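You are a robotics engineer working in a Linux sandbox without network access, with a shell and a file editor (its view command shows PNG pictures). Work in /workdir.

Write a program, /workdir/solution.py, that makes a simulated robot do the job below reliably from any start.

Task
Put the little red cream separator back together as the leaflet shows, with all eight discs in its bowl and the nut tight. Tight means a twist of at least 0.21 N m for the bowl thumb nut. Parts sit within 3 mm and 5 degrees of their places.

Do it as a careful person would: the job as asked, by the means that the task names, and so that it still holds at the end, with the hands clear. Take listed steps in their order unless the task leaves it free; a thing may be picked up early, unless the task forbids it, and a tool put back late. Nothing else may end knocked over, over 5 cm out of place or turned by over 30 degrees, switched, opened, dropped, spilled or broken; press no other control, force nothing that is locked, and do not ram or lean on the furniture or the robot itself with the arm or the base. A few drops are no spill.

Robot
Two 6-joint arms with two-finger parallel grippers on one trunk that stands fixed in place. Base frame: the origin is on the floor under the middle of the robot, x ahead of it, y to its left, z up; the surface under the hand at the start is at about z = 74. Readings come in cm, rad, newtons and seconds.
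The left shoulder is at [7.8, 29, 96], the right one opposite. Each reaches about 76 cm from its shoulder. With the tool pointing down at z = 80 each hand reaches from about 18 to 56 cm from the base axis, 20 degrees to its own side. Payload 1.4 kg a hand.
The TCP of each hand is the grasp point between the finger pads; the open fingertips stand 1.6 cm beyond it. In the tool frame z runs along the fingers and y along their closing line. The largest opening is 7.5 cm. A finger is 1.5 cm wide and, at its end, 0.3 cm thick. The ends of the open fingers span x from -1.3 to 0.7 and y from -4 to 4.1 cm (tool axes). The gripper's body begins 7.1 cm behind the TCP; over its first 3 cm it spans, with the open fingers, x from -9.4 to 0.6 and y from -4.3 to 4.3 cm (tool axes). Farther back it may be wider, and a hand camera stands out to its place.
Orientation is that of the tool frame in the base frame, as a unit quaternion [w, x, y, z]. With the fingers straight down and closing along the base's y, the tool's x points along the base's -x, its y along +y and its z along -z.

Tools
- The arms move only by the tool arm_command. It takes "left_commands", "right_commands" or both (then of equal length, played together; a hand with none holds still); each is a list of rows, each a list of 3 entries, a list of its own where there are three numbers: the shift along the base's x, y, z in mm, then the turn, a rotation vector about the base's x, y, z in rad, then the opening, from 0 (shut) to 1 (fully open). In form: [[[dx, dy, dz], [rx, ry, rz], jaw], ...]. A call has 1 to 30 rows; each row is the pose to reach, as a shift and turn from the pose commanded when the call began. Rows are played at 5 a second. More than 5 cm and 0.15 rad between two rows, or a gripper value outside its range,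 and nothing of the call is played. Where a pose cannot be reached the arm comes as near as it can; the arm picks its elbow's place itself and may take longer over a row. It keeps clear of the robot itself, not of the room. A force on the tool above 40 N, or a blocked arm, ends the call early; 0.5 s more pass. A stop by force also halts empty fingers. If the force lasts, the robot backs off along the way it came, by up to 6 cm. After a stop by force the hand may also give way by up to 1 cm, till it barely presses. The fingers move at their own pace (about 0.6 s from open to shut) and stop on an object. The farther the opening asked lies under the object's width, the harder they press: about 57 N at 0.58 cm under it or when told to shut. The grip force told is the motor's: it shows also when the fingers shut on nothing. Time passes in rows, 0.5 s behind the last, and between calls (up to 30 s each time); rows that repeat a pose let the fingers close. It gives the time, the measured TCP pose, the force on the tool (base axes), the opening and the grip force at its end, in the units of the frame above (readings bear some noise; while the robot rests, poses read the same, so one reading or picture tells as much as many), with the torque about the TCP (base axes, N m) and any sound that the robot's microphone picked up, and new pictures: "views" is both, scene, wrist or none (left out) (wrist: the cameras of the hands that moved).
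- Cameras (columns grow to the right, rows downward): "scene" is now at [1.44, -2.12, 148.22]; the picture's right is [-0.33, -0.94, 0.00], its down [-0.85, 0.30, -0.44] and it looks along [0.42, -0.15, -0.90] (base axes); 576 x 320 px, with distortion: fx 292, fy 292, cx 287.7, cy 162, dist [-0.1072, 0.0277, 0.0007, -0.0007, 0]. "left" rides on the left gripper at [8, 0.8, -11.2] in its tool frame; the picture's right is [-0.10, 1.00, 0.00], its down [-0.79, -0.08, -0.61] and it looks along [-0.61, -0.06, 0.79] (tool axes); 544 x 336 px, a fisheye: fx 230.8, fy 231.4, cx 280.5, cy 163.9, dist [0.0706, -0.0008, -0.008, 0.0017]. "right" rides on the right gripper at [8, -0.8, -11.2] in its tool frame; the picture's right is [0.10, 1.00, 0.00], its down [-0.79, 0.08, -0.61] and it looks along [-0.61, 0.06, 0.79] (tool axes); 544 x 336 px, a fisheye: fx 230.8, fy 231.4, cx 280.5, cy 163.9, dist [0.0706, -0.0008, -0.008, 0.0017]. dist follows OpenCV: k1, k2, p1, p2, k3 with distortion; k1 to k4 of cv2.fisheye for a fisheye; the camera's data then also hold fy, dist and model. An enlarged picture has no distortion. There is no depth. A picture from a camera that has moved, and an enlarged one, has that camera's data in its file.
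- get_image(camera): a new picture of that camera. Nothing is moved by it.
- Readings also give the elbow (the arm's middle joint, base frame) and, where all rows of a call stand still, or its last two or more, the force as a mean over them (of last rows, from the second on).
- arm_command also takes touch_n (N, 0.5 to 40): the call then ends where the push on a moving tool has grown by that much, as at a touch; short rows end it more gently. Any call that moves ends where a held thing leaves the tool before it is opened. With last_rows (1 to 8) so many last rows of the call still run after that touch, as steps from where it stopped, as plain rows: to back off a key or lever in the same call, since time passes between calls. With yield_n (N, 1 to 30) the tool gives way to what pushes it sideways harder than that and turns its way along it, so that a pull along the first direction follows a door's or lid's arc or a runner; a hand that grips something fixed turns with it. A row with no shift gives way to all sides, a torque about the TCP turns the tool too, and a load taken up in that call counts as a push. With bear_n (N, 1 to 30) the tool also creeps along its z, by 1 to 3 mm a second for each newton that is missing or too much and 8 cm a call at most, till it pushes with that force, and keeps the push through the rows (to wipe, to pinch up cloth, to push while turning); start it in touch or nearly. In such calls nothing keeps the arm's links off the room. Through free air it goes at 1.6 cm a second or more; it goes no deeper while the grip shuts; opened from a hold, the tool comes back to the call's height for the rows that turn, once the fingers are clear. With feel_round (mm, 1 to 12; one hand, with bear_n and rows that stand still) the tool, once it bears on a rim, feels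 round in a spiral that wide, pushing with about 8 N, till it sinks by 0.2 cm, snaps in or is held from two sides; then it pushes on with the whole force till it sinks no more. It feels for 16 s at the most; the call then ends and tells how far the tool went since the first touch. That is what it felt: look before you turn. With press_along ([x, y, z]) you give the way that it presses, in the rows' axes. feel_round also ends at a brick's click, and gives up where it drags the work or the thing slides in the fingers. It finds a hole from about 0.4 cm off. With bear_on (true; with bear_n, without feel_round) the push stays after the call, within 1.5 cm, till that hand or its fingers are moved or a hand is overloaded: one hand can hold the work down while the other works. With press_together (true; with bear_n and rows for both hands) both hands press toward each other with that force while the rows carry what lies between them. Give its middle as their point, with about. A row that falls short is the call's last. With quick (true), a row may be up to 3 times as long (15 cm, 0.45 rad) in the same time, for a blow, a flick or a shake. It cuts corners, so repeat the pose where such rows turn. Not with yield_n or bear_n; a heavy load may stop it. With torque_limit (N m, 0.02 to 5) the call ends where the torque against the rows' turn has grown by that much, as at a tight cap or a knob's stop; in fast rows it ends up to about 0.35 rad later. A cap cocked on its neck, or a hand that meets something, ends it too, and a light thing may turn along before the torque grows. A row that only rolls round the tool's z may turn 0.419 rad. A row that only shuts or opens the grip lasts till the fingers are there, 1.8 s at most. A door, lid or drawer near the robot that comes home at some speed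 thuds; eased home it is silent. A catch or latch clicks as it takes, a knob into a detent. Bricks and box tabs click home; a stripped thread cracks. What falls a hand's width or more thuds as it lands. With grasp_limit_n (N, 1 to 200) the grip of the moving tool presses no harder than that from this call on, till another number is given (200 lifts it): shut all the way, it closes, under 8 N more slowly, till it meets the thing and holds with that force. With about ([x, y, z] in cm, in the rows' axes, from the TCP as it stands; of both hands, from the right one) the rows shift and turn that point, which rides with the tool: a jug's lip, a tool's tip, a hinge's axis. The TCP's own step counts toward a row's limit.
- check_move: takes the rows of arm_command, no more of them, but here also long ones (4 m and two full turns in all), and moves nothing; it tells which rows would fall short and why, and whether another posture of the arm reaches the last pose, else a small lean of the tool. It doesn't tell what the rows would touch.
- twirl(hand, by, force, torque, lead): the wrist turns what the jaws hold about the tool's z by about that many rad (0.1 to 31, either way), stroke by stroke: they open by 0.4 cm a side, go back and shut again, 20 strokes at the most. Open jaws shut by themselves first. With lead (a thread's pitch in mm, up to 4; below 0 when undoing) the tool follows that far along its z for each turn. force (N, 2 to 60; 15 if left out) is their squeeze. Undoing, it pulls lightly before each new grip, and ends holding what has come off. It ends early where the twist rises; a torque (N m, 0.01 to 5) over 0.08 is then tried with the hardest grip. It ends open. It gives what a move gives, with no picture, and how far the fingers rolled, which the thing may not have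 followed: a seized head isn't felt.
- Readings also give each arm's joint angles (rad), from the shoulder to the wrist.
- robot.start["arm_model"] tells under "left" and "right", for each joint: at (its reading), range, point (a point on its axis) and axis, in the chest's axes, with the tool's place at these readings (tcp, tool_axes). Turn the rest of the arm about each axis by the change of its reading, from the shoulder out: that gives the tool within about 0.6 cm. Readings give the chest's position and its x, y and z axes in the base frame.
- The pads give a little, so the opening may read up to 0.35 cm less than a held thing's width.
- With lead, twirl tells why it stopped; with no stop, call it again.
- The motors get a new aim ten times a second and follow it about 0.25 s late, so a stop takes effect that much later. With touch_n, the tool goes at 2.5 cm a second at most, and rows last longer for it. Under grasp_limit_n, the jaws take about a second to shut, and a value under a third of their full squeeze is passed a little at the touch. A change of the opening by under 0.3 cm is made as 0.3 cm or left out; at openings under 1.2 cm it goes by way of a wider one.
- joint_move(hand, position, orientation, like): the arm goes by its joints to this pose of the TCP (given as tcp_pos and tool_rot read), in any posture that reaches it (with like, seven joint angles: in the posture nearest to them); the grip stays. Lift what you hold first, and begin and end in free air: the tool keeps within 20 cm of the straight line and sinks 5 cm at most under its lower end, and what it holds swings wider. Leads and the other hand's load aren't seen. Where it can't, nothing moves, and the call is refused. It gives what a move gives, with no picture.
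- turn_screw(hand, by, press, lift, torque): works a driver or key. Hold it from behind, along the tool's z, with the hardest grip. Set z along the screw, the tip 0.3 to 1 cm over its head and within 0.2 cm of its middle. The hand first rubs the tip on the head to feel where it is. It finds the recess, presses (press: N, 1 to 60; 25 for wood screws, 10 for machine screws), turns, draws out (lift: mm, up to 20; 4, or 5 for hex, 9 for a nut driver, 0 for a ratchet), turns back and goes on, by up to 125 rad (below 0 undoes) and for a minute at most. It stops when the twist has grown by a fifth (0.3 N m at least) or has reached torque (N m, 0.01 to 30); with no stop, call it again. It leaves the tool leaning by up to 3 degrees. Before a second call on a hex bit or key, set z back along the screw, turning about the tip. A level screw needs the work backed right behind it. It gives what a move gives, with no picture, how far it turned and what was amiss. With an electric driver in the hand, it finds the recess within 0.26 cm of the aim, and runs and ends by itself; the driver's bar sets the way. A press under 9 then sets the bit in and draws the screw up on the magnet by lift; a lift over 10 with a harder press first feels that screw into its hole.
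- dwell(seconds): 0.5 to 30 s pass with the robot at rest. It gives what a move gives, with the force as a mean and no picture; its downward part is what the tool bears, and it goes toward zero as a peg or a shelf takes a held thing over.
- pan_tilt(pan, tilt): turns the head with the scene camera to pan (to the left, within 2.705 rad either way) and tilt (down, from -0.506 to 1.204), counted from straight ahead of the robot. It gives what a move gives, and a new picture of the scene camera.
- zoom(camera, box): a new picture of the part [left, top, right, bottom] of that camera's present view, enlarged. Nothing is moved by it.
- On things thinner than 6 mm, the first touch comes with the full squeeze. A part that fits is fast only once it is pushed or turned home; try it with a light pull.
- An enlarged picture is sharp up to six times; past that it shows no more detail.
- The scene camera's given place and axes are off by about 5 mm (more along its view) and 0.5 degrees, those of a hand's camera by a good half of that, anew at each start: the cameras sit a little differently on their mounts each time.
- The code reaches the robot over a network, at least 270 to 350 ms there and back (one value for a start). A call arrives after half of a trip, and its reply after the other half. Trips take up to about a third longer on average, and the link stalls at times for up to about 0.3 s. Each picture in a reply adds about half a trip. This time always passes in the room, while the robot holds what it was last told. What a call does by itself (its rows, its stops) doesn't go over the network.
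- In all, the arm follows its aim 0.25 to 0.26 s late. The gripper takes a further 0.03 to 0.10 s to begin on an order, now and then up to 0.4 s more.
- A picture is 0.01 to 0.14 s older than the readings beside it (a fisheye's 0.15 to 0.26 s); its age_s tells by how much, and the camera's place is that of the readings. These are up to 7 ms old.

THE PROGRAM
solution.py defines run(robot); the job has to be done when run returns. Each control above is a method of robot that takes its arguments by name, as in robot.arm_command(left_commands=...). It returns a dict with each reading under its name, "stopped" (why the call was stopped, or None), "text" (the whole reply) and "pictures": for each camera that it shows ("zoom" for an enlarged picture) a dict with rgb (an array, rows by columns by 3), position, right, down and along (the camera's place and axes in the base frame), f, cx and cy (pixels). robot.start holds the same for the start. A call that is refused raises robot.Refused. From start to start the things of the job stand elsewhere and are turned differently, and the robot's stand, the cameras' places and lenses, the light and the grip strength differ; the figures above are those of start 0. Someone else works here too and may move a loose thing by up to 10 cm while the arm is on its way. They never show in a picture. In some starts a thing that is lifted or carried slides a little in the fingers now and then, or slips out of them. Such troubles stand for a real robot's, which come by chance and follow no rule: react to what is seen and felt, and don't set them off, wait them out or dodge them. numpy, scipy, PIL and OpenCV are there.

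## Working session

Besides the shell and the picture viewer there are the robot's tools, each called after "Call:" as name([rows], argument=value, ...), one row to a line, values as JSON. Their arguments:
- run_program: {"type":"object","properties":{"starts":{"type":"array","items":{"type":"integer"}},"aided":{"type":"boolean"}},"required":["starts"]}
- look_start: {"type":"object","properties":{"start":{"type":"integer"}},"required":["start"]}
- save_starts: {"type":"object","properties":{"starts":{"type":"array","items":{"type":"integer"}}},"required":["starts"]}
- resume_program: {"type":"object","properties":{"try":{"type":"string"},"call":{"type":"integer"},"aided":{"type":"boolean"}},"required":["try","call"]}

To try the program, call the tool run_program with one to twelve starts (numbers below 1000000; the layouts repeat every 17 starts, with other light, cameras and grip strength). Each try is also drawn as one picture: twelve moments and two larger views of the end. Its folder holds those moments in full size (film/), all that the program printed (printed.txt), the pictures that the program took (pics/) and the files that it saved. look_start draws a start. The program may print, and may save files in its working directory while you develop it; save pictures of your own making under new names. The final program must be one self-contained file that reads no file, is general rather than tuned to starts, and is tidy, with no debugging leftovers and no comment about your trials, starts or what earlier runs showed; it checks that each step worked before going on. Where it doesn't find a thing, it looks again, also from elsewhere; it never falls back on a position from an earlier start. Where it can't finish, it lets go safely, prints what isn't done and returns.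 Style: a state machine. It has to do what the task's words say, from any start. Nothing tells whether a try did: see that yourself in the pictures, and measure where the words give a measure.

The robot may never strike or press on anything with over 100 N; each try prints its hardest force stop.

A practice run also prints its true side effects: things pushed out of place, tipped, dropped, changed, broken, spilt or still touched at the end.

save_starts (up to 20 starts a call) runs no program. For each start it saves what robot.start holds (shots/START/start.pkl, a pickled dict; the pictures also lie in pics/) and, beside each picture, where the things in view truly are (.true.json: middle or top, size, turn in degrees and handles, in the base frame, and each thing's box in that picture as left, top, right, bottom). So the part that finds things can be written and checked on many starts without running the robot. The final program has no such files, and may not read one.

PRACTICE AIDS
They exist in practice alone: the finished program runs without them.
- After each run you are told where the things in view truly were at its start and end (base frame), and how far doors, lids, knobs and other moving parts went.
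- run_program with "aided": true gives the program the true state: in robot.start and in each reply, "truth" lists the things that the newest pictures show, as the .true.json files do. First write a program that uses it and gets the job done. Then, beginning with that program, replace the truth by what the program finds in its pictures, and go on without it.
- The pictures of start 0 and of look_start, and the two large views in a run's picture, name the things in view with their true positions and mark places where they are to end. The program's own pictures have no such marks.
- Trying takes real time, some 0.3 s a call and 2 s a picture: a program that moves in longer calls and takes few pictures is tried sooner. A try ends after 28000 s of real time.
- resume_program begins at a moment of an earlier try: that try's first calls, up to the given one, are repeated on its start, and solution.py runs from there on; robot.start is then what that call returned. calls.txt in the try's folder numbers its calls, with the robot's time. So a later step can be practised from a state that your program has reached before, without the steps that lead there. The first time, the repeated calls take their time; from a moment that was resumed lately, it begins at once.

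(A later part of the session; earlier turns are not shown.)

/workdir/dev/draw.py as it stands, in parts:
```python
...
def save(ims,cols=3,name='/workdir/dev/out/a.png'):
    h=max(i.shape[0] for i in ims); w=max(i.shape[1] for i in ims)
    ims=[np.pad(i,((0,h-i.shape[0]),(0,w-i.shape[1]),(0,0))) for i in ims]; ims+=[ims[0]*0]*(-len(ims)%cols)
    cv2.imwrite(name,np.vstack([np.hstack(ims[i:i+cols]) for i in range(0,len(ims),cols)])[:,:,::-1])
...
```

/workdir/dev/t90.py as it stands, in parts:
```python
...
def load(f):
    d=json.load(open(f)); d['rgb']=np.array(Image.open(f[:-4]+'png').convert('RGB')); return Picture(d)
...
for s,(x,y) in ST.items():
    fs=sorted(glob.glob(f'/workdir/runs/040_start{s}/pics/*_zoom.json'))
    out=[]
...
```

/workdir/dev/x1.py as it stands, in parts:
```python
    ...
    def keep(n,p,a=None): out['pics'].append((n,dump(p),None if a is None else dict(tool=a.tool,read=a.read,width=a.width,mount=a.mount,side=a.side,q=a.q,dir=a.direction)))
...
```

Call:
run_program(starts=[131,134,136,138,140,142,143,144,145,146], aided=false)

```text
start 131: the program ran to its end; ended at 1358 s after 523 calls; force stops 0; side effects: none; picture: runs/041_start131/film.png
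truly, at the start (base frame, cm): separator stand middle [41.0, -10.0, 79.4], turned -90.0 degrees; bowl base middle [49.5, 3.0, 80.0], turned -90.0 degrees; bowl ring middle [50.0, 11.5, 76.1], turned -90.0 degrees; cone disc middle [27.0, 3.5, 76.7], turned -90.0 degrees; cone disc middle [27.0, 11.5, 76.7], turned -90.0 degrees; cone disc middle [27.0, 19.5, 76.7], turned -90.0 degrees; cone disc middle [27.0, 27.5, 76.7], turned -90.0 degrees; cone disc middle [34.5, 3.5, 76.7], turned -90.0 degrees; cone disc middle [34.5, 11.5, 76.7], turned -90.0 degrees; cone disc middle [34.5, 19.5, 76.7], turned -90.0 degrees; cone disc middle [34.5, 27.5, 76.7], turned -90.0 degrees; dividing disc middle [42.2, 11.5, 77.2], turned -90.0 degrees; bowl hood middle [54.3, 22.7, 77.9], turned 176.0 degrees; skim milk spout middle [27.6, -27.4, 77.5], turned -81.0 degrees; cream spout middle [40.5, -28.1, 77.0], turned -90.0 degrees; float chamber middle [27.2, -51.8, 77.0], turned 129.0 degrees
truly, at the end (base frame, cm): separator stand middle [41.0, -10.0, 79.4], turned -90.0 degrees; bowl base middle [41.1, -10.1, 86.2], turned -171.0 degrees; bowl ring middle [41.0, -10.1, 83.9], turned -104.0 degrees; cone disc middle [41.1, -10.1, 85.2], turned -176.0 degrees; cone disc middle [41.1, -10.1, 86.0], turned -174.0 degrees; cone disc middle [41.1, -10.1, 86.7], turned -179.0 degrees; cone disc middle [41.1, -10.1, 84.8], turned -165.0 degrees; cone disc middle [41.1, -10.1, 85.6], turned -168.0 degrees; cone disc middle [41.1, -10.1, 86.3], turned -177.0 degrees; cone disc middle [41.0, -10.1, 87.1], turned -174.0 degrees; dividing disc middle [41.1, -10.1, 88.4], turned -166.0 degrees; bowl hood middle [41.1, -10.1, 87.1], turned 134.0 degrees; skim milk spout middle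 [39.4, -7.4, 85.8], turned 121.0 degrees; cream spout middle [39.5, -12.6, 89.8], turned -120.0 degrees; float chamber middle [41.0, -9.9, 93.3], turned -153.0 degrees; milk tank middle [40.9, -9.9, 99.1], turned -117.0 degrees

start 134: the program ran to its end; ended at 1289 s after 496 calls; force stops 0; side effects: none; picture: runs/041_start134/film.png
truly, at the start (base frame, cm): separator stand middle [45.9, -21.4, 79.4], turned -90.0 degrees; bowl base middle [57.5, -11.9, 79.8], turned 178.0 degrees; bowl ring middle [55.0, 0.1, 76.1], turned -90.0 degrees; cone disc middle [32.0, -7.9, 76.7], turned -90.0 degrees; cone disc middle [32.0, 0.1, 76.7], turned -90.0 degrees; cone disc middle [32.0, 8.1, 76.7], turned -90.0 degrees; cone disc middle [32.0, 16.1, 76.7], turned -90.0 degrees; cone disc middle [39.5, -7.9, 76.7], turned -90.0 degrees; cone disc middle [39.5, 0.1, 76.7], turned -90.0 degrees; cone disc middle [39.5, 8.1, 76.7], turned -90.0 degrees; cone disc middle [39.5, 16.1, 76.7], turned -90.0 degrees; dividing disc middle [47.2, 0.1, 77.2], turned -90.0 degrees; bowl hood middle [55.5, 12.6, 77.9], turned 96.0 degrees; skim milk spout middle [33.4, -39.5, 77.5], turned -90.0 degrees; cream spout middle [45.4, -39.5, 77.0], turned -90.0 degrees; float chamber middle [29.4, -58.9, 77.0], turned 159.0 degrees
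truly, at the end (base frame, cm): separator stand middle [46.0, -21.5, 79.4], turned -90.0 degrees; bowl base middle [46.0, -21.5, 86.2], turned 158.0 degrees; bowl ring middle [46.0, -21.5, 83.9], turned -160.0 degrees; cone disc middle [46.0, -21.5, 85.2], turned -125.0 degrees; cone disc middle [46.0, -21.5, 86.0], turned -138.0 degrees; cone disc middle [46.0, -21.5, 86.7], turned -164.0 degrees; cone disc middle [46.0, -21.5, 87.5], turned -159.0 degrees; cone disc middle [46.0, -21.6, 84.8], turned -127.0 degrees; cone disc middle [46.0, -21.5, 85.6], turned -137.0 degrees; cone disc middle [46.0, -21.6, 86.3], turned -140.0 degrees; cone disc middle [46.0, -21.6, 87.1], turned -140.0 degrees; dividing disc middle [46.1, -21.5, 88.4], turned -135.0 degrees; bowl hood middle [46.1, -21.6, 87.1], turned 23.0 degrees; skim milk spout middle [44.4, -18.8, 85.8], turned 120.0 degrees; cream spout middle [44.4, -24.0, 89.8], turned -121.0 degrees; float chamber middle [45.9, -21.3, 93.3], turned -142.0 degrees

start 136: the program ran to its end; ended at 1184 s after 488 calls; force stops 0; side effects: none; picture: runs/041_start136/film.png
truly, at the start (base frame, cm): separator stand middle [41.0, -10.0, 79.4], turned -90.0 degrees; bowl base middle [49.5, 3.0, 80.0], turned -90.0 degrees; bowl ring middle [50.0, 11.5, 76.1], turned -90.0 degrees; cone disc middle [27.0, 3.5, 76.7], turned -90.0 degrees; cone disc middle [27.0, 11.5, 76.7], turned -90.0 degrees; cone disc middle [27.0, 19.5, 76.7], turned -90.0 degrees; cone disc middle [27.0, 27.5, 76.7], turned -90.0 degrees; cone disc middle [34.5, 3.5, 76.7], turned -90.0 degrees; cone disc middle [34.5, 11.5, 76.7], turned -90.0 degrees; cone disc middle [34.5, 19.5, 76.7], turned -90.0 degrees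; cone disc middle [34.5, 27.5, 76.7], turned -90.0 degrees; dividing disc middle [42.2, 11.5, 77.2], turned -90.0 degrees; bowl hood middle [48.5, 29.8, 77.9], turned -52.0 degrees; skim milk spout middle [28.5, -28.1, 77.5], turned -90.0 degrees; cream spout middle [40.5, -28.1, 77.0], turned -90.0 degrees; float chamber middle [25.1, -46.7, 77.0], turned -132.0 degrees
truly, at the end (base frame, cm): separator stand middle [41.0, -10.0, 79.4], turned -90.0 degrees; bowl base middle [41.0, -10.1, 86.2], turned -131.0 degrees; bowl ring middle [41.0, -10.1, 83.9], turned -60.0 degrees; cone disc middle [41.0, -10.1, 85.2], turned -85.0 degrees; cone disc middle [41.0, -10.1, 86.0], turned -91.0 degrees; cone disc middle [41.0, -10.1, 86.7], turned -91.0 degrees; cone disc middle [41.0, -10.1, 84.8], turned -107.0 degrees; cone disc middle [41.0, -10.1, 85.6], turned -135.0 degrees; cone disc middle [41.0, -10.1, 86.3], turned -135.0 degrees; cone disc middle [41.0, -10.1, 87.1], turned -148.0 degrees; dividing disc middle [41.0, -10.1, 88.4], turned -132.0 degrees; bowl hood middle [41.0, -10.1, 87.1], turned -106.0 degrees; skim milk spout middle [39.4, -7.4, 85.8], turned 121.0 degrees; cream spout middle [39.3, -12.7, 89.8], turned -120.0 degrees; float chamber middle [40.9, -10.1, 93.3], turned -44.0 degrees; float middle [40.7, -9.9, 93.3], turned 85.0 degrees

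start 138: the program ran to its end; ended at 1362 s after 515 calls; force stops 0; side effects: none; picture: runs/041_start138/film.png
truly, at the start (base frame, cm): separator stand middle [44.9, -10.5, 79.4], turned -90.0 degrees; bowl base middle [53.5, 2.5, 80.0], turned -90.0 degrees; bowl ring middle [54.0, 11.0, 76.1], turned -90.0 degrees; cone disc middle [31.0, 3.1, 76.7], turned -90.0 degrees; cone disc middle [31.0, 11.1, 76.7], turned -90.0 degrees; cone disc middle [31.1, 19.1, 76.7], turned -90.0 degrees; cone disc middle [31.1, 27.1, 76.7], turned -90.0 degrees; cone disc middle [38.5, 3.0, 76.7], turned -90.0 degrees; cone disc middle [38.5, 11.0, 76.7], turned -90.0 degrees; cone disc middle [38.6, 19.0, 76.7], turned -90.0 degrees; cone disc middle [38.6, 27.0, 76.7], turned -90.0 degrees; dividing disc middle [46.2, 11.0, 77.2], turned -90.0 degrees; bowl hood middle [60.1, 21.4, 77.7], turned -163.0 degrees; skim milk spout middle [32.3, -28.5, 77.5], turned -90.0 degrees; cream spout middle [44.3, -28.6, 77.0], turned -90.0 degrees; float chamber middle [30.0, -49.8, 77.0], turned -36.0 degrees
truly, at the end (base frame, cm): separator stand middle [45.0, -10.6, 79.4], turned -90.0 degrees; bowl base middle [44.9, -10.6, 86.2], turned -111.0 degrees; bowl ring middle [44.9, -10.5, 83.9], turned -67.0 degrees; cone disc middle [44.9, -10.6, 85.2], turned -127.0 degrees; cone disc middle [44.9, -10.6, 86.0], turned -137.0 degrees; cone disc middle [44.9, -10.6, 86.7], turned -144.0 degrees; cone disc middle [44.9, -10.6, 84.8], turned -131.0 degrees; cone disc middle [44.9, -10.6, 85.6], turned -128.0 degrees; cone disc middle [44.9, -10.6, 86.3], turned -143.0 degrees; cone disc middle [44.9, -10.6, 87.1], turned -145.0 degrees; dividing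 disc middle [45.0, -10.6, 88.4], turned -133.0 degrees; bowl hood middle [45.0, -10.6, 87.1], turned 148.0 degrees; skim milk spout middle [43.5, -7.9, 85.8], turned 121.0 degrees; cream spout middle [43.4, -13.1, 89.8], turned -121.0 degrees; float chamber middle [45.0, -10.4, 93.3], turned 34.0 degrees; float middle [44.9, -10.4, 93.3], turned -71.0 degrees

start 140: the program ran to its end; ended at 1275 s after 499 calls; force stops 0; side effects: none; picture: runs/041_start140/film.png
truly, at the start (base frame, cm): separator stand middle [46.0, -10.0, 79.4], turned -90.0 degrees; bowl base middle [54.5, 3.0, 80.0], turned -90.0 degrees; bowl ring middle [55.0, 11.5, 76.1], turned -90.0 degrees; cone disc middle [32.0, 3.5, 76.7], turned -90.0 degrees; cone disc middle [32.0, 11.5, 76.7], turned -90.0 degrees; cone disc middle [32.0, 19.5, 76.7], turned -90.0 degrees; cone disc middle [32.0, 27.5, 76.7], turned -90.0 degrees; cone disc middle [39.5, 3.5, 76.7], turned -90.0 degrees; cone disc middle [39.5, 11.5, 76.7], turned -90.0 degrees; cone disc middle [39.5, 19.5, 76.7], turned -90.0 degrees; cone disc middle [39.5, 27.5, 76.7], turned -90.0 degrees; dividing disc middle [47.2, 11.5, 77.2], turned -90.0 degrees; bowl hood middle [50.8, 30.3, 77.9], turned -15.0 degrees; skim milk spout middle [33.5, -28.0, 77.5], turned -90.0 degrees; cream spout middle [45.5, -28.0, 77.0], turned -90.0 degrees; float chamber middle [31.8, -47.6, 77.0], turned -5.0 degrees
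truly, at the end (base frame, cm): separator stand middle [46.0, -10.0, 79.4], turned -90.0 degrees; bowl base middle [46.0, -10.0, 86.2], turned -131.0 degrees; bowl ring middle [46.0, -10.0, 83.9], turned -62.0 degrees; cone disc middle [46.0, -10.0, 85.2], turned -131.0 degrees; cone disc middle [46.0, -10.0, 86.0], turned -146.0 degrees; cone disc middle [46.0, -10.0, 86.7], turned -144.0 degrees; cone disc middle [46.0, -10.0, 84.8], turned -131.0 degrees; cone disc middle [46.0, -10.0, 85.6], turned -131.0 degrees; cone disc middle [46.0, -10.0, 86.3], turned -145.0 degrees; cone disc middle [46.0, -10.0, 87.1], turned -144.0 degrees; dividing disc middle [46.0, -10.0, 88.4], turned -142.0 degrees; bowl hood middle [46.1, -10.0, 87.1], turned -65.0 degrees; skim milk spout middle [44.5, -7.3, 85.8], turned 121.0 degrees; cream spout middle [44.4, -12.6, 89.8], turned -120.0 degrees; float chamber middle [46.0, -9.8, 93.3], turned 45.0 degrees; float middle [46.1, -9.7, 93.3], turned -70.0 degrees

start 142: the program ran to its end; ended at 1274 s after 485 calls; force stops 0; side effects: none; picture: runs/041_start142/film.png
truly, at the start (base frame, cm): separator stand middle [46.0, -20.0, 79.4], turned -90.0 degrees; bowl base middle [50.6, -7.4, 79.8], turned 144.0 degrees; bowl ring middle [55.0, 1.5, 76.1], turned -90.0 degrees; cone disc middle [32.0, -6.5, 76.7], turned -90.0 degrees; cone disc middle [32.0, 1.5, 76.7], turned -90.0 degrees; cone disc middle [32.0, 9.5, 76.7], turned -90.0 degrees; cone disc middle [32.0, 17.5, 76.7], turned -90.0 degrees; cone disc middle [39.5, -6.5, 76.7], turned -90.0 degrees; cone disc middle [39.5, 1.5, 76.7], turned -90.0 degrees; cone disc middle [39.5, 9.5, 76.7], turned -90.0 degrees; cone disc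 middle [39.5, 17.5, 76.7], turned -90.0 degrees; dividing disc middle [47.2, 1.5, 77.2], turned -90.0 degrees; bowl hood middle [49.9, 10.5, 77.9], turned -113.0 degrees; skim milk spout middle [33.5, -38.0, 77.5], turned -90.0 degrees; cream spout middle [45.5, -38.0, 77.0], turned -90.0 degrees; float chamber middle [32.3, -63.4, 77.0], turned -116.0 degrees
truly, at the end (base frame, cm): separator stand middle [46.1, -20.0, 79.4], turned -90.0 degrees; bowl base middle [46.1, -20.0, 86.2], turned 136.0 degrees; bowl ring middle [46.1, -20.0, 83.9], turned -160.0 degrees; bowl hood middle [46.2, -20.1, 87.1], turned -135.0 degrees; skim milk spout middle [44.6, -17.4, 85.8], turned 120.0 degrees; cream spout middle [44.6, -22.6, 89.8], turned -121.0 degrees; float chamber middle [46.1, -19.8, 93.3], turned -56.0 degrees; milk tank middle [46.1, -19.7, 99.1], turned 128.0 degrees; tank stopper middle [46.1, -19.7, 100.8], turned -69.0 degrees; bowl thumb nut middle [46.1, -20.0, 90.7], turned -156.0 degrees

start 143: the program ran to its end; ended at 1299 s after 501 calls; force stops 0; side effects: none; picture: runs/041_start143/film.png
truly, at the start (base frame, cm): separator stand middle [46.0, -20.0, 79.4], turned -90.0 degrees; bowl base middle [57.4, -7.0, 79.8], turned -94.0 degrees; bowl ring middle [55.0, 1.5, 76.1], turned -90.0 degrees; cone disc middle [32.0, -6.5, 76.7], turned -90.0 degrees; cone disc middle [32.0, 1.5, 76.7], turned -90.0 degrees; cone disc middle [32.0, 9.5, 76.7], turned -90.0 degrees; cone disc middle [32.0, 17.5, 76.7], turned -90.0 degrees; cone disc middle [39.5, -6.5, 76.7], turned -90.0 degrees; cone disc middle [39.5, 1.5, 76.7], turned -90.0 degrees; cone disc middle [39.5, 9.5, 76.7], turned -90.0 degrees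; cone disc middle [39.5, 17.5, 76.7], turned -90.0 degrees; dividing disc middle [47.2, 1.5, 77.2], turned -90.0 degrees; bowl hood middle [56.5, 12.2, 77.9], turned 117.0 degrees; skim milk spout middle [33.5, -38.1, 77.5], turned -90.0 degrees; cream spout middle [45.5, -38.1, 77.0], turned -90.0 degrees; float chamber middle [32.0, -65.7, 77.0], turned 152.0 degrees
truly, at the end (base frame, cm): separator stand middle [46.0, -20.0, 79.4], turned -90.0 degrees; bowl base middle [46.1, -20.1, 86.2], turned -135.0 degrees; bowl ring middle [46.1, -20.1, 83.9], turned -161.0 degrees; cone disc middle [46.1, -20.1, 85.2], turned -124.0 degrees; cone disc middle [46.1, -20.1, 86.0], turned -143.0 degrees; cone disc middle [46.1, -20.1, 86.7], turned -155.0 degrees; cone disc middle [46.1, -20.1, 87.5], turned -155.0 degrees; cone disc middle [46.1, -20.1, 84.8], turned -129.0 degrees; cone disc middle [46.1, -20.1, 85.6], turned -152.0 degrees; cone disc middle [46.1, -20.1, 86.3], turned -150.0 degrees; cone disc middle [46.1, -20.1, 87.1], turned -157.0 degrees; dividing disc middle [46.1, -20.1, 88.4], turned -133.0 degrees; bowl hood middle [46.1, -20.2, 87.1], turned 78.0 degrees; skim milk spout middle [44.6, -17.3, 85.8], turned 120.0 degrees; cream spout middle [44.5, -22.6, 89.8], turned -120.0 degrees; float chamber middle [46.1, -19.8, 93.3], turned -141.0 degrees

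start 144: the program ran to its end; ended at 1217 s after 464 calls; force stops 0; side effects: none; picture: runs/041_start144/film.png
truly, at the start (base frame, cm): separator stand middle [40.3, -14.6, 79.4], turned -88.0 degrees; bowl base middle [42.8, -0.6, 79.8], turned 91.0 degrees; bowl ring middle [48.7, 7.1, 76.1], turned -88.0 degrees; cone disc middle [25.9, -1.6, 76.7], turned -88.0 degrees; cone disc middle [25.7, 6.4, 76.7], turned -88.0 degrees; cone disc middle [25.4, 14.4, 76.7], turned -88.0 degrees; cone disc middle [25.2, 22.4, 76.7], turned -88.0 degrees; cone disc middle [33.4, -1.3, 76.7], turned -88.0 degrees; cone disc middle [33.2, 6.6, 76.7], turned -88.0 degrees; cone disc middle [32.9, 14.6, 76.7], turned -88.0 degrees; cone disc middle [32.7, 22.6, 76.7], turned -88.0 degrees; dividing disc middle [40.9, 6.9, 77.2], turned -88.0 degrees; bowl hood middle [51.3, 16.2, 77.9], turned 178.0 degrees; skim milk spout middle [28.4, -33.1, 77.5], turned -88.0 degrees; cream spout middle [40.4, -32.7, 77.0], turned -88.0 degrees; float chamber middle [29.1, -56.7, 77.0], turned 81.0 degrees
truly, at the end (base frame, cm): separator stand middle [40.4, -14.7, 79.4], turned -88.0 degrees; bowl base middle [40.4, -14.8, 86.2], turned 63.0 degrees; bowl ring middle [40.3, -14.7, 83.9], turned -162.0 degrees; cone disc middle [40.4, -14.8, 85.2], turned -142.0 degrees; cone disc middle [40.4, -14.8, 86.0], turned -144.0 degrees; cone disc middle [40.4, -14.8, 86.7], turned -137.0 degrees; cone disc middle [40.4, -14.8, 87.5], turned -161.0 degrees; cone disc middle [40.4, -14.8, 84.8], turned -128.0 degrees; cone disc middle [40.4, -14.8, 85.6], turned -138.0 degrees; cone disc middle [40.4, -14.8, 86.3], turned -145.0 degrees; cone disc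 middle [40.4, -14.8, 87.1], turned -147.0 degrees; dividing disc middle [40.4, -14.8, 88.4], turned -127.0 degrees; bowl hood middle [40.4, -14.8, 87.1], turned 153.0 degrees; skim milk spout middle [38.7, -12.1, 85.8], turned 123.0 degrees; cream spout middle [38.9, -17.3, 89.8], turned -119.0 degrees; float chamber middle [40.4, -14.6, 93.3], turned 151.0 degrees

start 145: the program ran to its end; ended at 1190 s after 474 calls; force stops 0; side effects: none; picture: runs/041_start145/film.png
truly, at the start (base frame, cm): separator stand middle [41.0, -20.0, 79.4], turned -90.0 degrees; bowl base middle [49.5, -7.0, 80.0], turned -90.0 degrees; bowl ring middle [50.0, 1.5, 76.1], turned -90.0 degrees; cone disc middle [27.0, -6.5, 76.7], turned -90.0 degrees; cone disc middle [27.0, 1.5, 76.7], turned -90.0 degrees; cone disc middle [27.0, 9.5, 76.7], turned -90.0 degrees; cone disc middle [27.0, 17.5, 76.7], turned -90.0 degrees; cone disc middle [34.5, -6.5, 76.7], turned -90.0 degrees; cone disc middle [34.5, 1.5, 76.7], turned -90.0 degrees; cone disc middle [34.5, 9.5, 76.7], turned -90.0 degrees; cone disc middle [34.5, 17.5, 76.7], turned -90.0 degrees; dividing disc middle [42.2, 1.5, 77.2], turned -90.0 degrees; bowl hood middle [49.8, 15.4, 77.9], turned 11.0 degrees; skim milk spout middle [28.5, -38.1, 77.5], turned -90.0 degrees; cream spout middle [40.5, -38.1, 77.0], turned -90.0 degrees; float chamber middle [28.1, -66.4, 76.8], turned -1.0 degrees
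truly, at the end (base frame, cm): separator stand middle [41.0, -20.0, 79.4], turned -90.0 degrees; bowl base middle [41.0, -20.1, 86.2], turned -121.0 degrees; bowl ring middle [41.0, -20.0, 83.9], turned -175.0 degrees; bowl hood middle [41.0, -20.2, 87.1], turned -26.0 degrees; skim milk spout middle [39.4, -17.3, 85.8], turned 121.0 degrees; cream spout middle [39.4, -22.5, 89.8], turned -121.0 degrees; float chamber middle [40.9, -19.8, 93.3], turned 71.0 degrees; milk tank middle [41.0, -19.7, 99.1], turned 46.0 degrees; tank stopper middle [40.9, -19.7, 100.8], turned -63.0 degrees; bowl thumb nut middle [41.0, -20.1, 90.7], turned 121.0 degrees

start 146: the program ran to its end; ended at 1277 s after 517 calls; force stops 0; side effects: none; picture: runs/041_start146/film.png
truly, at the start (base frame, cm): separator stand middle [41.0, -15.0, 79.4], turned -90.0 degrees; bowl base middle [49.5, -2.0, 80.0], turned -90.0 degrees; bowl ring middle [50.0, 6.5, 76.1], turned -90.0 degrees; cone disc middle [27.0, -1.5, 76.7], turned -90.0 degrees; cone disc middle [27.0, 6.5, 76.7], turned -90.0 degrees; cone disc middle [27.0, 14.5, 76.7], turned -90.0 degrees; cone disc middle [27.0, 22.5, 76.7], turned -90.0 degrees; cone disc middle [34.5, -1.5, 76.7], turned -90.0 degrees; cone disc middle [34.5, 6.5, 76.7], turned -90.0 degrees; cone disc middle [34.5, 14.5, 76.7], turned -90.0 degrees; cone disc middle [34.5, 22.5, 76.7], turned -90.0 degrees; dividing disc middle [42.2, 6.5, 77.2], turned -90.0 degrees; bowl hood middle [47.1, 15.8, 77.9], turned -11.0 degrees; skim milk spout middle [28.5, -33.1, 77.5], turned -90.0 degrees; cream spout middle [40.5, -33.1, 77.0], turned -90.0 degrees; float chamber middle [29.6, -61.4, 76.8], turned -59.0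 degrees
truly, at the end (base frame, cm): separator stand middle [41.0, -15.0, 79.4], turned -90.0 degrees; bowl base middle [41.0, -15.1, 86.2], turned -139.0 degrees; bowl ring middle [40.9, -15.0, 83.9], turned 169.0 degrees; bowl hood middle [41.0, -15.1, 87.1], turned -43.0 degrees; skim milk spout middle [39.5, -12.4, 85.8], turned 121.0 degrees; cream spout middle [39.5, -17.6, 89.8], turned -120.0 degrees; float chamber middle [41.0, -15.0, 93.3], turned 29.0 degrees; milk tank middle [40.9, -15.0, 99.1], turned -35.0 degrees; tank stopper middle [40.9, -15.1, 100.8], turned -60.0 degrees
```

```bash
cd /workdir; for d in runs/041_*; do echo "$d: printed=[$(cat $d/printed.txt)] $(cmp -s $d/solution.py solution.py && echo same-file) $(awk '{print $4}' $d/calls.txt | sort | uniq -c | tr -s ' \n' ' ')"; done; cd dev
sed -e 's/^ST=.*/ST={131:(41,-10),134:(46,-21.5),136:(41,-10),138:(45,-10.6),140:(46,-10),142:(46.1,-20),143:(46,-20),144:(40.4,-14.7),145:(41,-20),146:(41,-15)}/' -e 's/040_start/041_start/' t90.py > t93.py; OMP_NUM_THREADS=1 python3 t93.py
python3 - <<'E'
from PIL import Image, ImageDraw
S=[131,134,136,138,140,142,143,144,145,146]
W=Image.new('RGB',(1920,4*360))
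for i,s in enumerate(S):
    im=Image.open(f'/workdir/runs/041_start{s}/film.png').crop((0,620,640,980)); ImageDraw.Draw(im).text((5,5),str(s),fill='white'); W.paste(im,((i%3)*640,(i//3)*360))
W.save('out/end_a.png')
E
sed -n 668,670p src/g_job.py >/dev/null; grep -n "def twist" -A46 src/g_job.py; grep -n "def recover" -A5 src/g_job.py | head -3; grep -n "dwell" src/*.py
```

```text
runs/041_start131: printed=[] same-file  413 arm_command 1 dwell 4 get_image 1 pan_tilt 104 zoom 
runs/041_start134: printed=[] same-file  395 arm_command 1 dwell 4 get_image 1 pan_tilt 95 zoom 
runs/041_start136: printed=[] same-file  361 arm_command 16 dwell 4 get_image 1 pan_tilt 106 zoom 
runs/041_start138: printed=[] same-file  410 arm_command 1 dwell 4 get_image 1 pan_tilt 99 zoom 
runs/041_start140: printed=[] same-file  396 arm_command 2 dwell 4 get_image 1 pan_tilt 96 zoom 
runs/041_start142: printed=[] same-file  385 arm_command 4 get_image 1 pan_tilt 95 zoom 
runs/041_start143: printed=[] same-file  379 arm_command 11 dwell 4 get_image 1 pan_tilt 106 zoom 
runs/041_start144: printed=[] same-file  368 arm_command 4 get_image 1 pan_tilt 91 zoom 
runs/041_start145: printed=[] same-file  369 arm_command 3 dwell 4 get_image 1 pan_tilt 97 zoom 
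runs/041_start146: printed=[] same-file  397 arm_command 10 dwell 4 get_image 1 pan_tilt 105 zoom 
131 hand  tank 0.81 plug 0.48 mid [-0.03 -0.05] 0.06 lean 1.3 | scene tank 0.85 plug 0.83 mid [ 0.05 -0.06] 0.08 lean 1.2
134 hand  tank 0.75 plug 0.46 mid [ 0.06 -0.01] 0.06 lean 0.6 | scene tank 0.84 plug 0.83 mid [0.07 0.02] 0.07 lean 0.9
136 hand  tank 0.54 plug 0.48 mid [-0.28  0.02] 0.28 lean 4.1 | scene tank 0.82 plug 0.74 mid [ 0.09 -0.08] 0.12 lean 1.7
138 hand  tank 0.79 plug 0.48 mid [0.03 0.  ] 0.03 lean 0.4 | scene tank 0.81 plug 0.74 mid [0.06 0.01] 0.06 lean 0.9
140 hand  tank 0.83 plug 0.42 mid [-0.03 -0.02] 0.03 lean 0.6 | scene tank 0.84 plug 0.73 mid [ 0.05 -0.04] 0.06 lean 1.0
142 hand  tank 0.75 plug 0.52 mid [ 0.01 -0.02] 0.02 lean 0.2 | scene tank 0.88 plug 0.75 mid [0.04 0.01] 0.04 lean 0.5
143 hand  tank 0.80 plug 0.39 mid [ 0.06 -0.04] 0.07 lean 0.6 | scene tank 0.87 plug 0.78 mid [0.05 0.01] 0.05 lean 0.8
144 hand  tank 0.76 plug 0.46 mid [-0.04  0.01] 0.04 lean 0.7 | scene tank 0.79 plug 0.80 mid [ 0.08 -0.05] 0.10 lean 1.5
145 hand  tank 0.82 plug 0.53 mid [-0.02  0.01] 0.03 lean 0.7 | scene tank 0.82 plug 0.84 mid [ 0.06 -0.03] 0.07 lean 1.1
146 hand  tank 0.39 plug 0.52 mid [-0.18  0.11] 0.21 lean 2.1 | scene tank 0.84 plug 0.73 mid [ 0.06 -0.08] 0.10 lean 1.4
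734:    def twist(self, angle, force, torque, speed):
735-        """Turns the nut stroke by stroke, clockwise for an angle over 0.  Returns whether it met the torque."""
736-        arm, goal, sense = self.arm, self.turned + angle, int(np.sign(angle))
737-        tools = self.nut_frame() @ self.stroke[::sense]
738-        while (goal - self.turned) * sense > 15 * DEG:
739-            arm.move([(tools[0], True, 0.8)])
740-            arm.settle(tools[0], (0.12, 0.25), 2)
741-            arm.set_opening(0, 2, grasp_limit_n=force)
742-            self.note("closed", arm.width, arm.torque)
743-            if not self.grips():
744-                raise Slipped
745-            for piece in [tools] if speed == FAST else np.array_split(tools[1:], len(tools) // 2):
746-                legs = [(raised(tool, -0.5), True, speed) for tool in piece]
747-                stopped = arm.move(legs, free=False, torque_limit=torque) or ""
748-                resists = "torque" in stopped or sense * arm.torque[2] > torque + FRICTION
749-                self.note("twist", arm.width, arm.torque, twist_to(piece[-1], arm.tool))
750-                if stopped or resists:
751-                    break
752-            reached = int(np.argmin([sizes(twist_to(arm.tool, tool))[2] for tool in tools]))
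753-            self.turned += sense * reached * (HEADINGS[1] - HEADINGS[0])
754-            arm.set_opening(self.grip.opening, 2)
755-            arm.move([(tool, True, FAST) for tool in tools[reached::-1]])
756-            if resists:
757-                return True
758-            if stopped:
759-                raise Blocked
760-        return False
761-
762-    def screw(self):
763-        """Runs the nut down the thread."""
764-        self.nut_resists = self.twist(2 * TURN, 25, 0.18, FAST)
765-        return self.reach_nut
766-
767-    def tighten(self):
768-        """Turns slowly with the hardest grip.  The nut is tight when it resists twice at the same place."""
769-        self.nut_resists = self.twist(TURN / 2, 60, TIGHT, 1.0)
770-        place = self.turned
771-        if not (self.nut_resists and self.twist(TURN / 8, 60, TIGHT, 1.0) and self.turned - place < 35 * DEG):
772-            return self.reach_nut
773-        if self.turned < 4 * TURN and self.off_seat()[2] > -0.35:
774-            return self.unscrew
775-        self.leave_bowl()
776-        return self.next_step
777-
778-    def unscrew(self):
779-        """The nut has jammed at the top of the thread: it is turned back to let it start anew."""
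780-        self.setback("jams on the thread")
833:    def recover(self):
834-        """The part has slipped out of the fingers, unless it has only given way in them."""
835-        if self.load:
src/d_arm.py:220:            self.take_readings(self.robot.dwell(seconds=0.5))
```

View /workdir/dev/out/end_a.png

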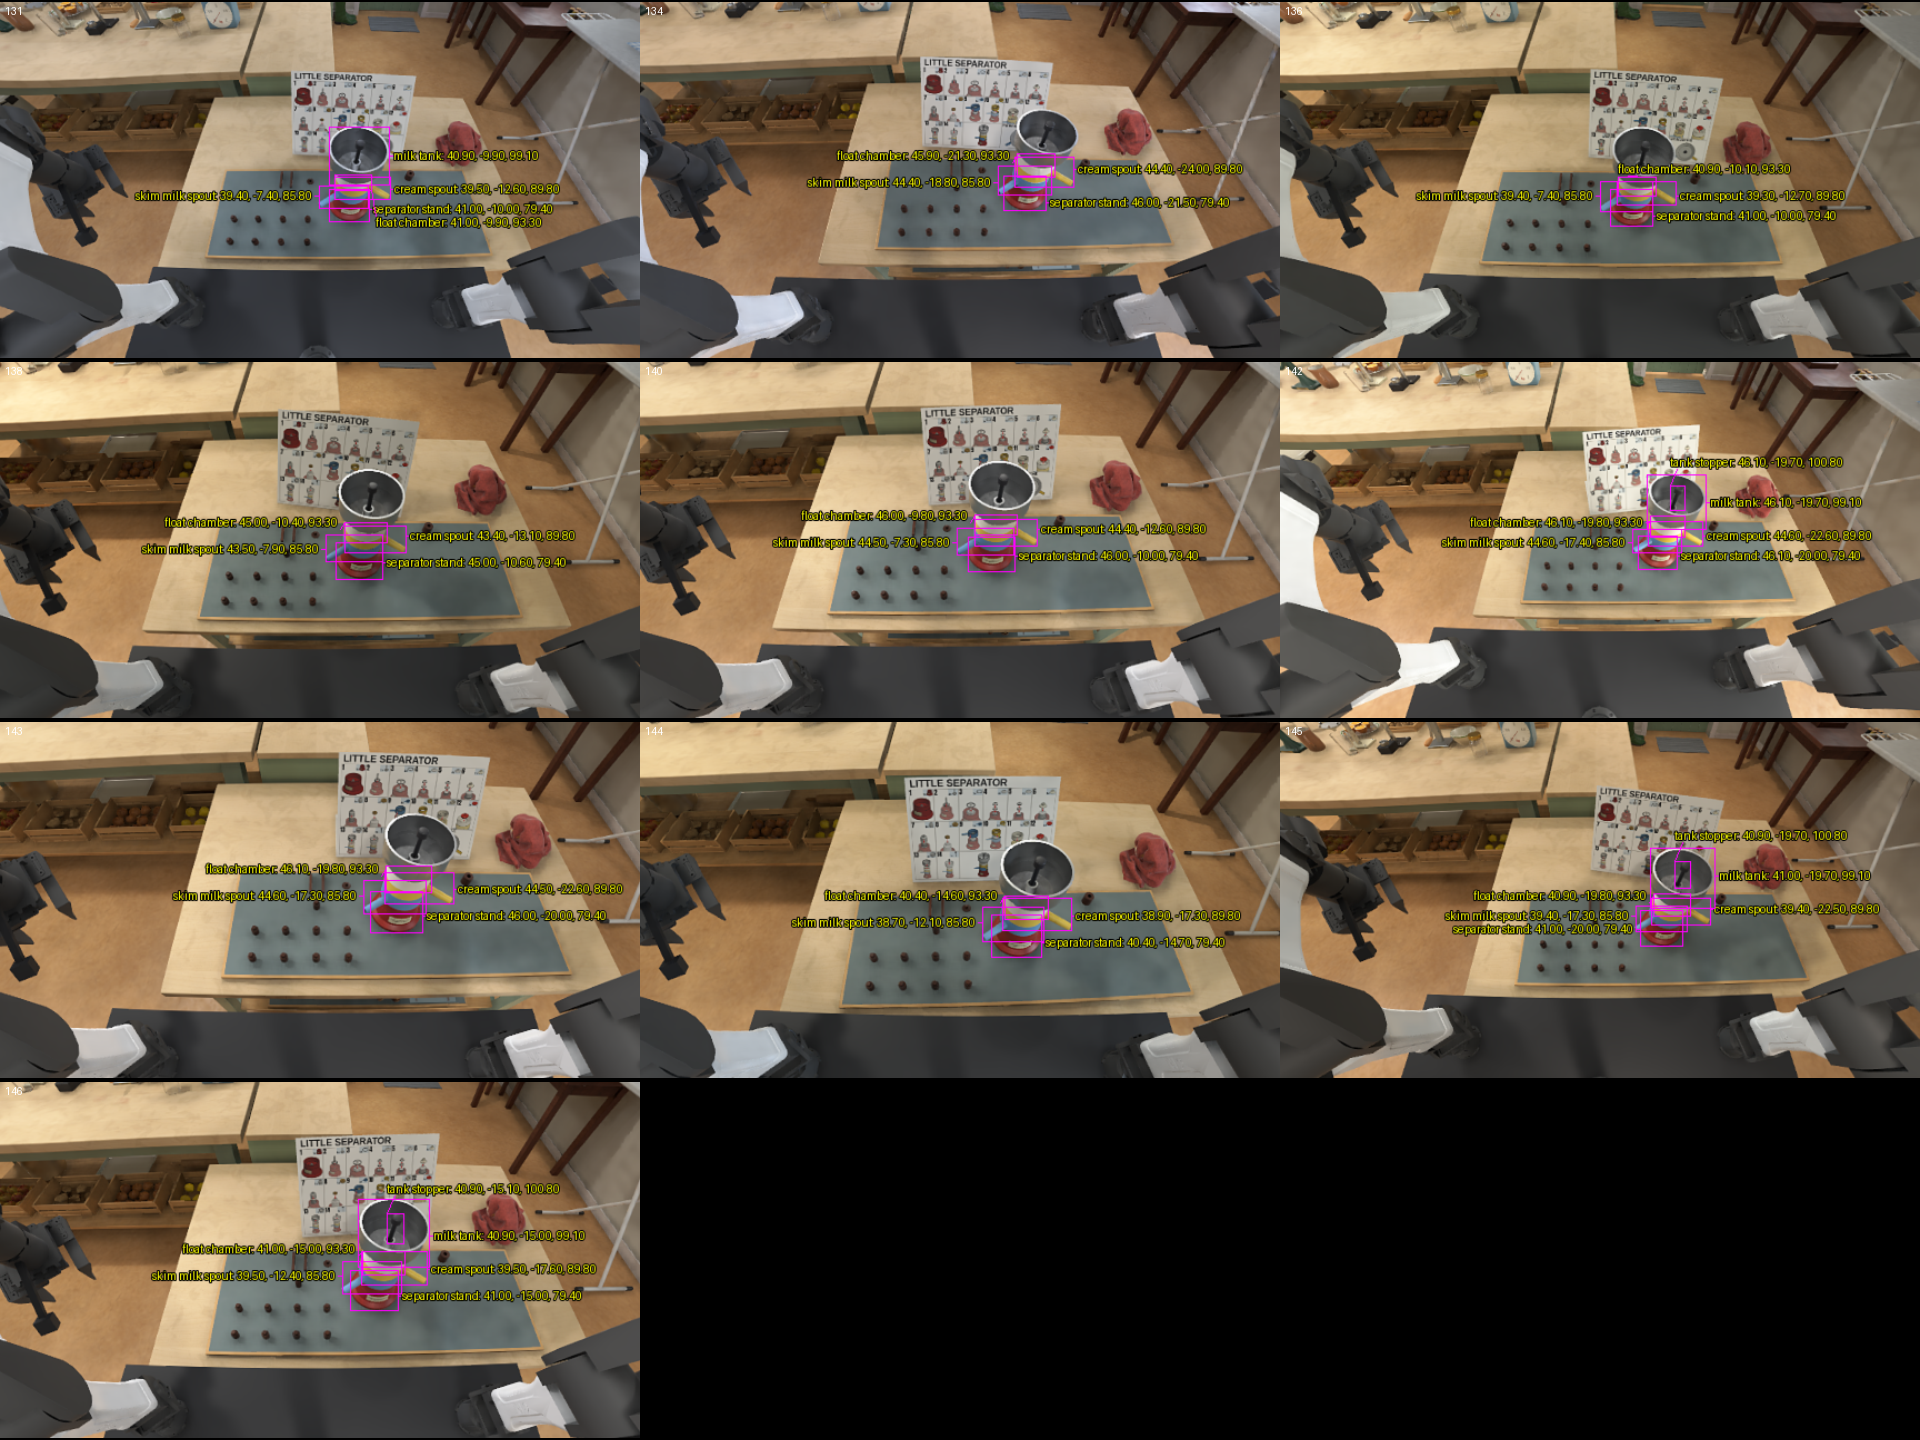

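```bash
cd /workdir/dev; sed -n 208,226p src/d_arm.py; grep -n "def look_around" -A18 src/g_job.py; python3 - <<'E'
import glob,json,numpy as np
from PIL import Image, ImageDraw
for d in sorted(glob.glob('/workdir/runs/041_*')):
    calls={int(l.split()[0]):l.split() for l in open(d+'/calls.txt') if l[0].isdigit()}
    fs=sorted(glob.glob(d+'/pics/*.json')); sc=[]; keep=[]
    for f in fs:
        n=int(f.split('/')[-1][:3]); j=json.load(open(f))
        if j['position'][2]>140: sc.append(n)
        elif n>0 and 'zoom' in f and calls.get(n+1,[0]*4)[3]!='dwell': keep.append(f)
    print(d[-3:],'scene pictures at calls',sc,'hand',len(keep))
    if d[-3:] in('131','138'):
        W=Image.new('RGB',(13*150,8*150))
        for i,f in enumerate(keep[:104]):
            im=Image.open(f[:-4]+'png').convert('RGB'); im.thumbnail((150,150)); ImageDraw.Draw(im).text((2,2),f.split('/')[-1][:3],fill='yellow'); W.paste(im,((i%13)*150,(i//13)*150))
        W.save(f'out/seq{d[-3:]}.png')
E
```

```text
        return self.still_picture(lambda: self.robot.zoom(camera=self.side, box=box)["pictures"]["zoom"])

    def look_round(self):
        return self.still_picture(lambda: self.robot.get_image(camera=self.side)["pictures"][self.side])

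    def still_picture(self, take):
        """Takes a picture, and takes it again while the arm still swings."""
        for _ in range(5):
            data = take()
            drift = twist_to(self.read @ self.told_mount, camera_pose(data))
            if np.linalg.norm(drift[:3]) < 0.15 and np.linalg.norm(drift[3:]) < 0.45 * DEG:
                break
            self.take_readings(self.robot.dwell(seconds=0.5))
        self.take_pose(camera_pose(data) @ inverse(self.told_mount))
        picture = Picture(data)
        picture.T, picture.source = self.camera, self
        return picture

    def find_fingers(self):
395:    def look_around(self):
396-        """Looks for a lost part near its last place, with the scene camera and then from close by."""
397-        world, kind = self.world, self.part.kind
398-        if self.part in world.parts:
399-            world.take_out(self.part)
400-            world.doubts.append(self.part.middle)
401-        if self.part.sure or self.lost_at is None:
402-            self.lost_at = self.part.middle * [1, 1, 0] + UP * MAT
403-        self.turned = None
404-        self.park(self.arm)
405-        picture = world.head.look(self.lost_at, 50)
406-        found = world.find_in([picture], self.lost_at, (14, 14))
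407-        self.note("around", picture, found, *[(part.middle, part.lean / DEG) for part in world.parts[-1:]])
408-        if not found and kind.tumbles:
409-            picture = self.look_at(Part(kind, pose(self.lost_at)))
410-            found = picture and world.find_in([picture], self.lost_at, (8, 8))
411-            self.note("near", picture, found, *[(part.middle, part.lean / DEG) for part in world.parts[-1:]])
412-        return self.choose if found else self.look_elsewhere
413-
131 scene pictures at calls [0, 4, 5, 6, 7, 8, 9, 122, 253, 580] hand 96
134 scene pictures at calls [0, 4, 5, 6, 7, 8, 9, 444, 552] hand 88
136 scene pictures at calls [0, 4, 5, 6, 7, 8, 9, 544] hand 100
138 scene pictures at calls [0, 4, 5, 6, 7, 8, 9, 570] hand 93
140 scene pictures at calls [0, 4, 5, 6, 7, 8, 9, 556] hand 90
142 scene pictures at calls [0, 4, 5, 6, 7, 8, 9, 21, 541] hand 88
143 scene pictures at calls [0, 4, 5, 6, 7, 8, 9, 250, 556] hand 98
144 scene pictures at calls [0, 4, 5, 6, 7, 8, 9, 521] hand 85
145 scene pictures at calls [0, 4, 5, 6, 7, 8, 9, 290, 531] hand 89
146 scene pictures at calls [0, 4, 5, 6, 7, 8, 9, 261, 572] hand 97
```

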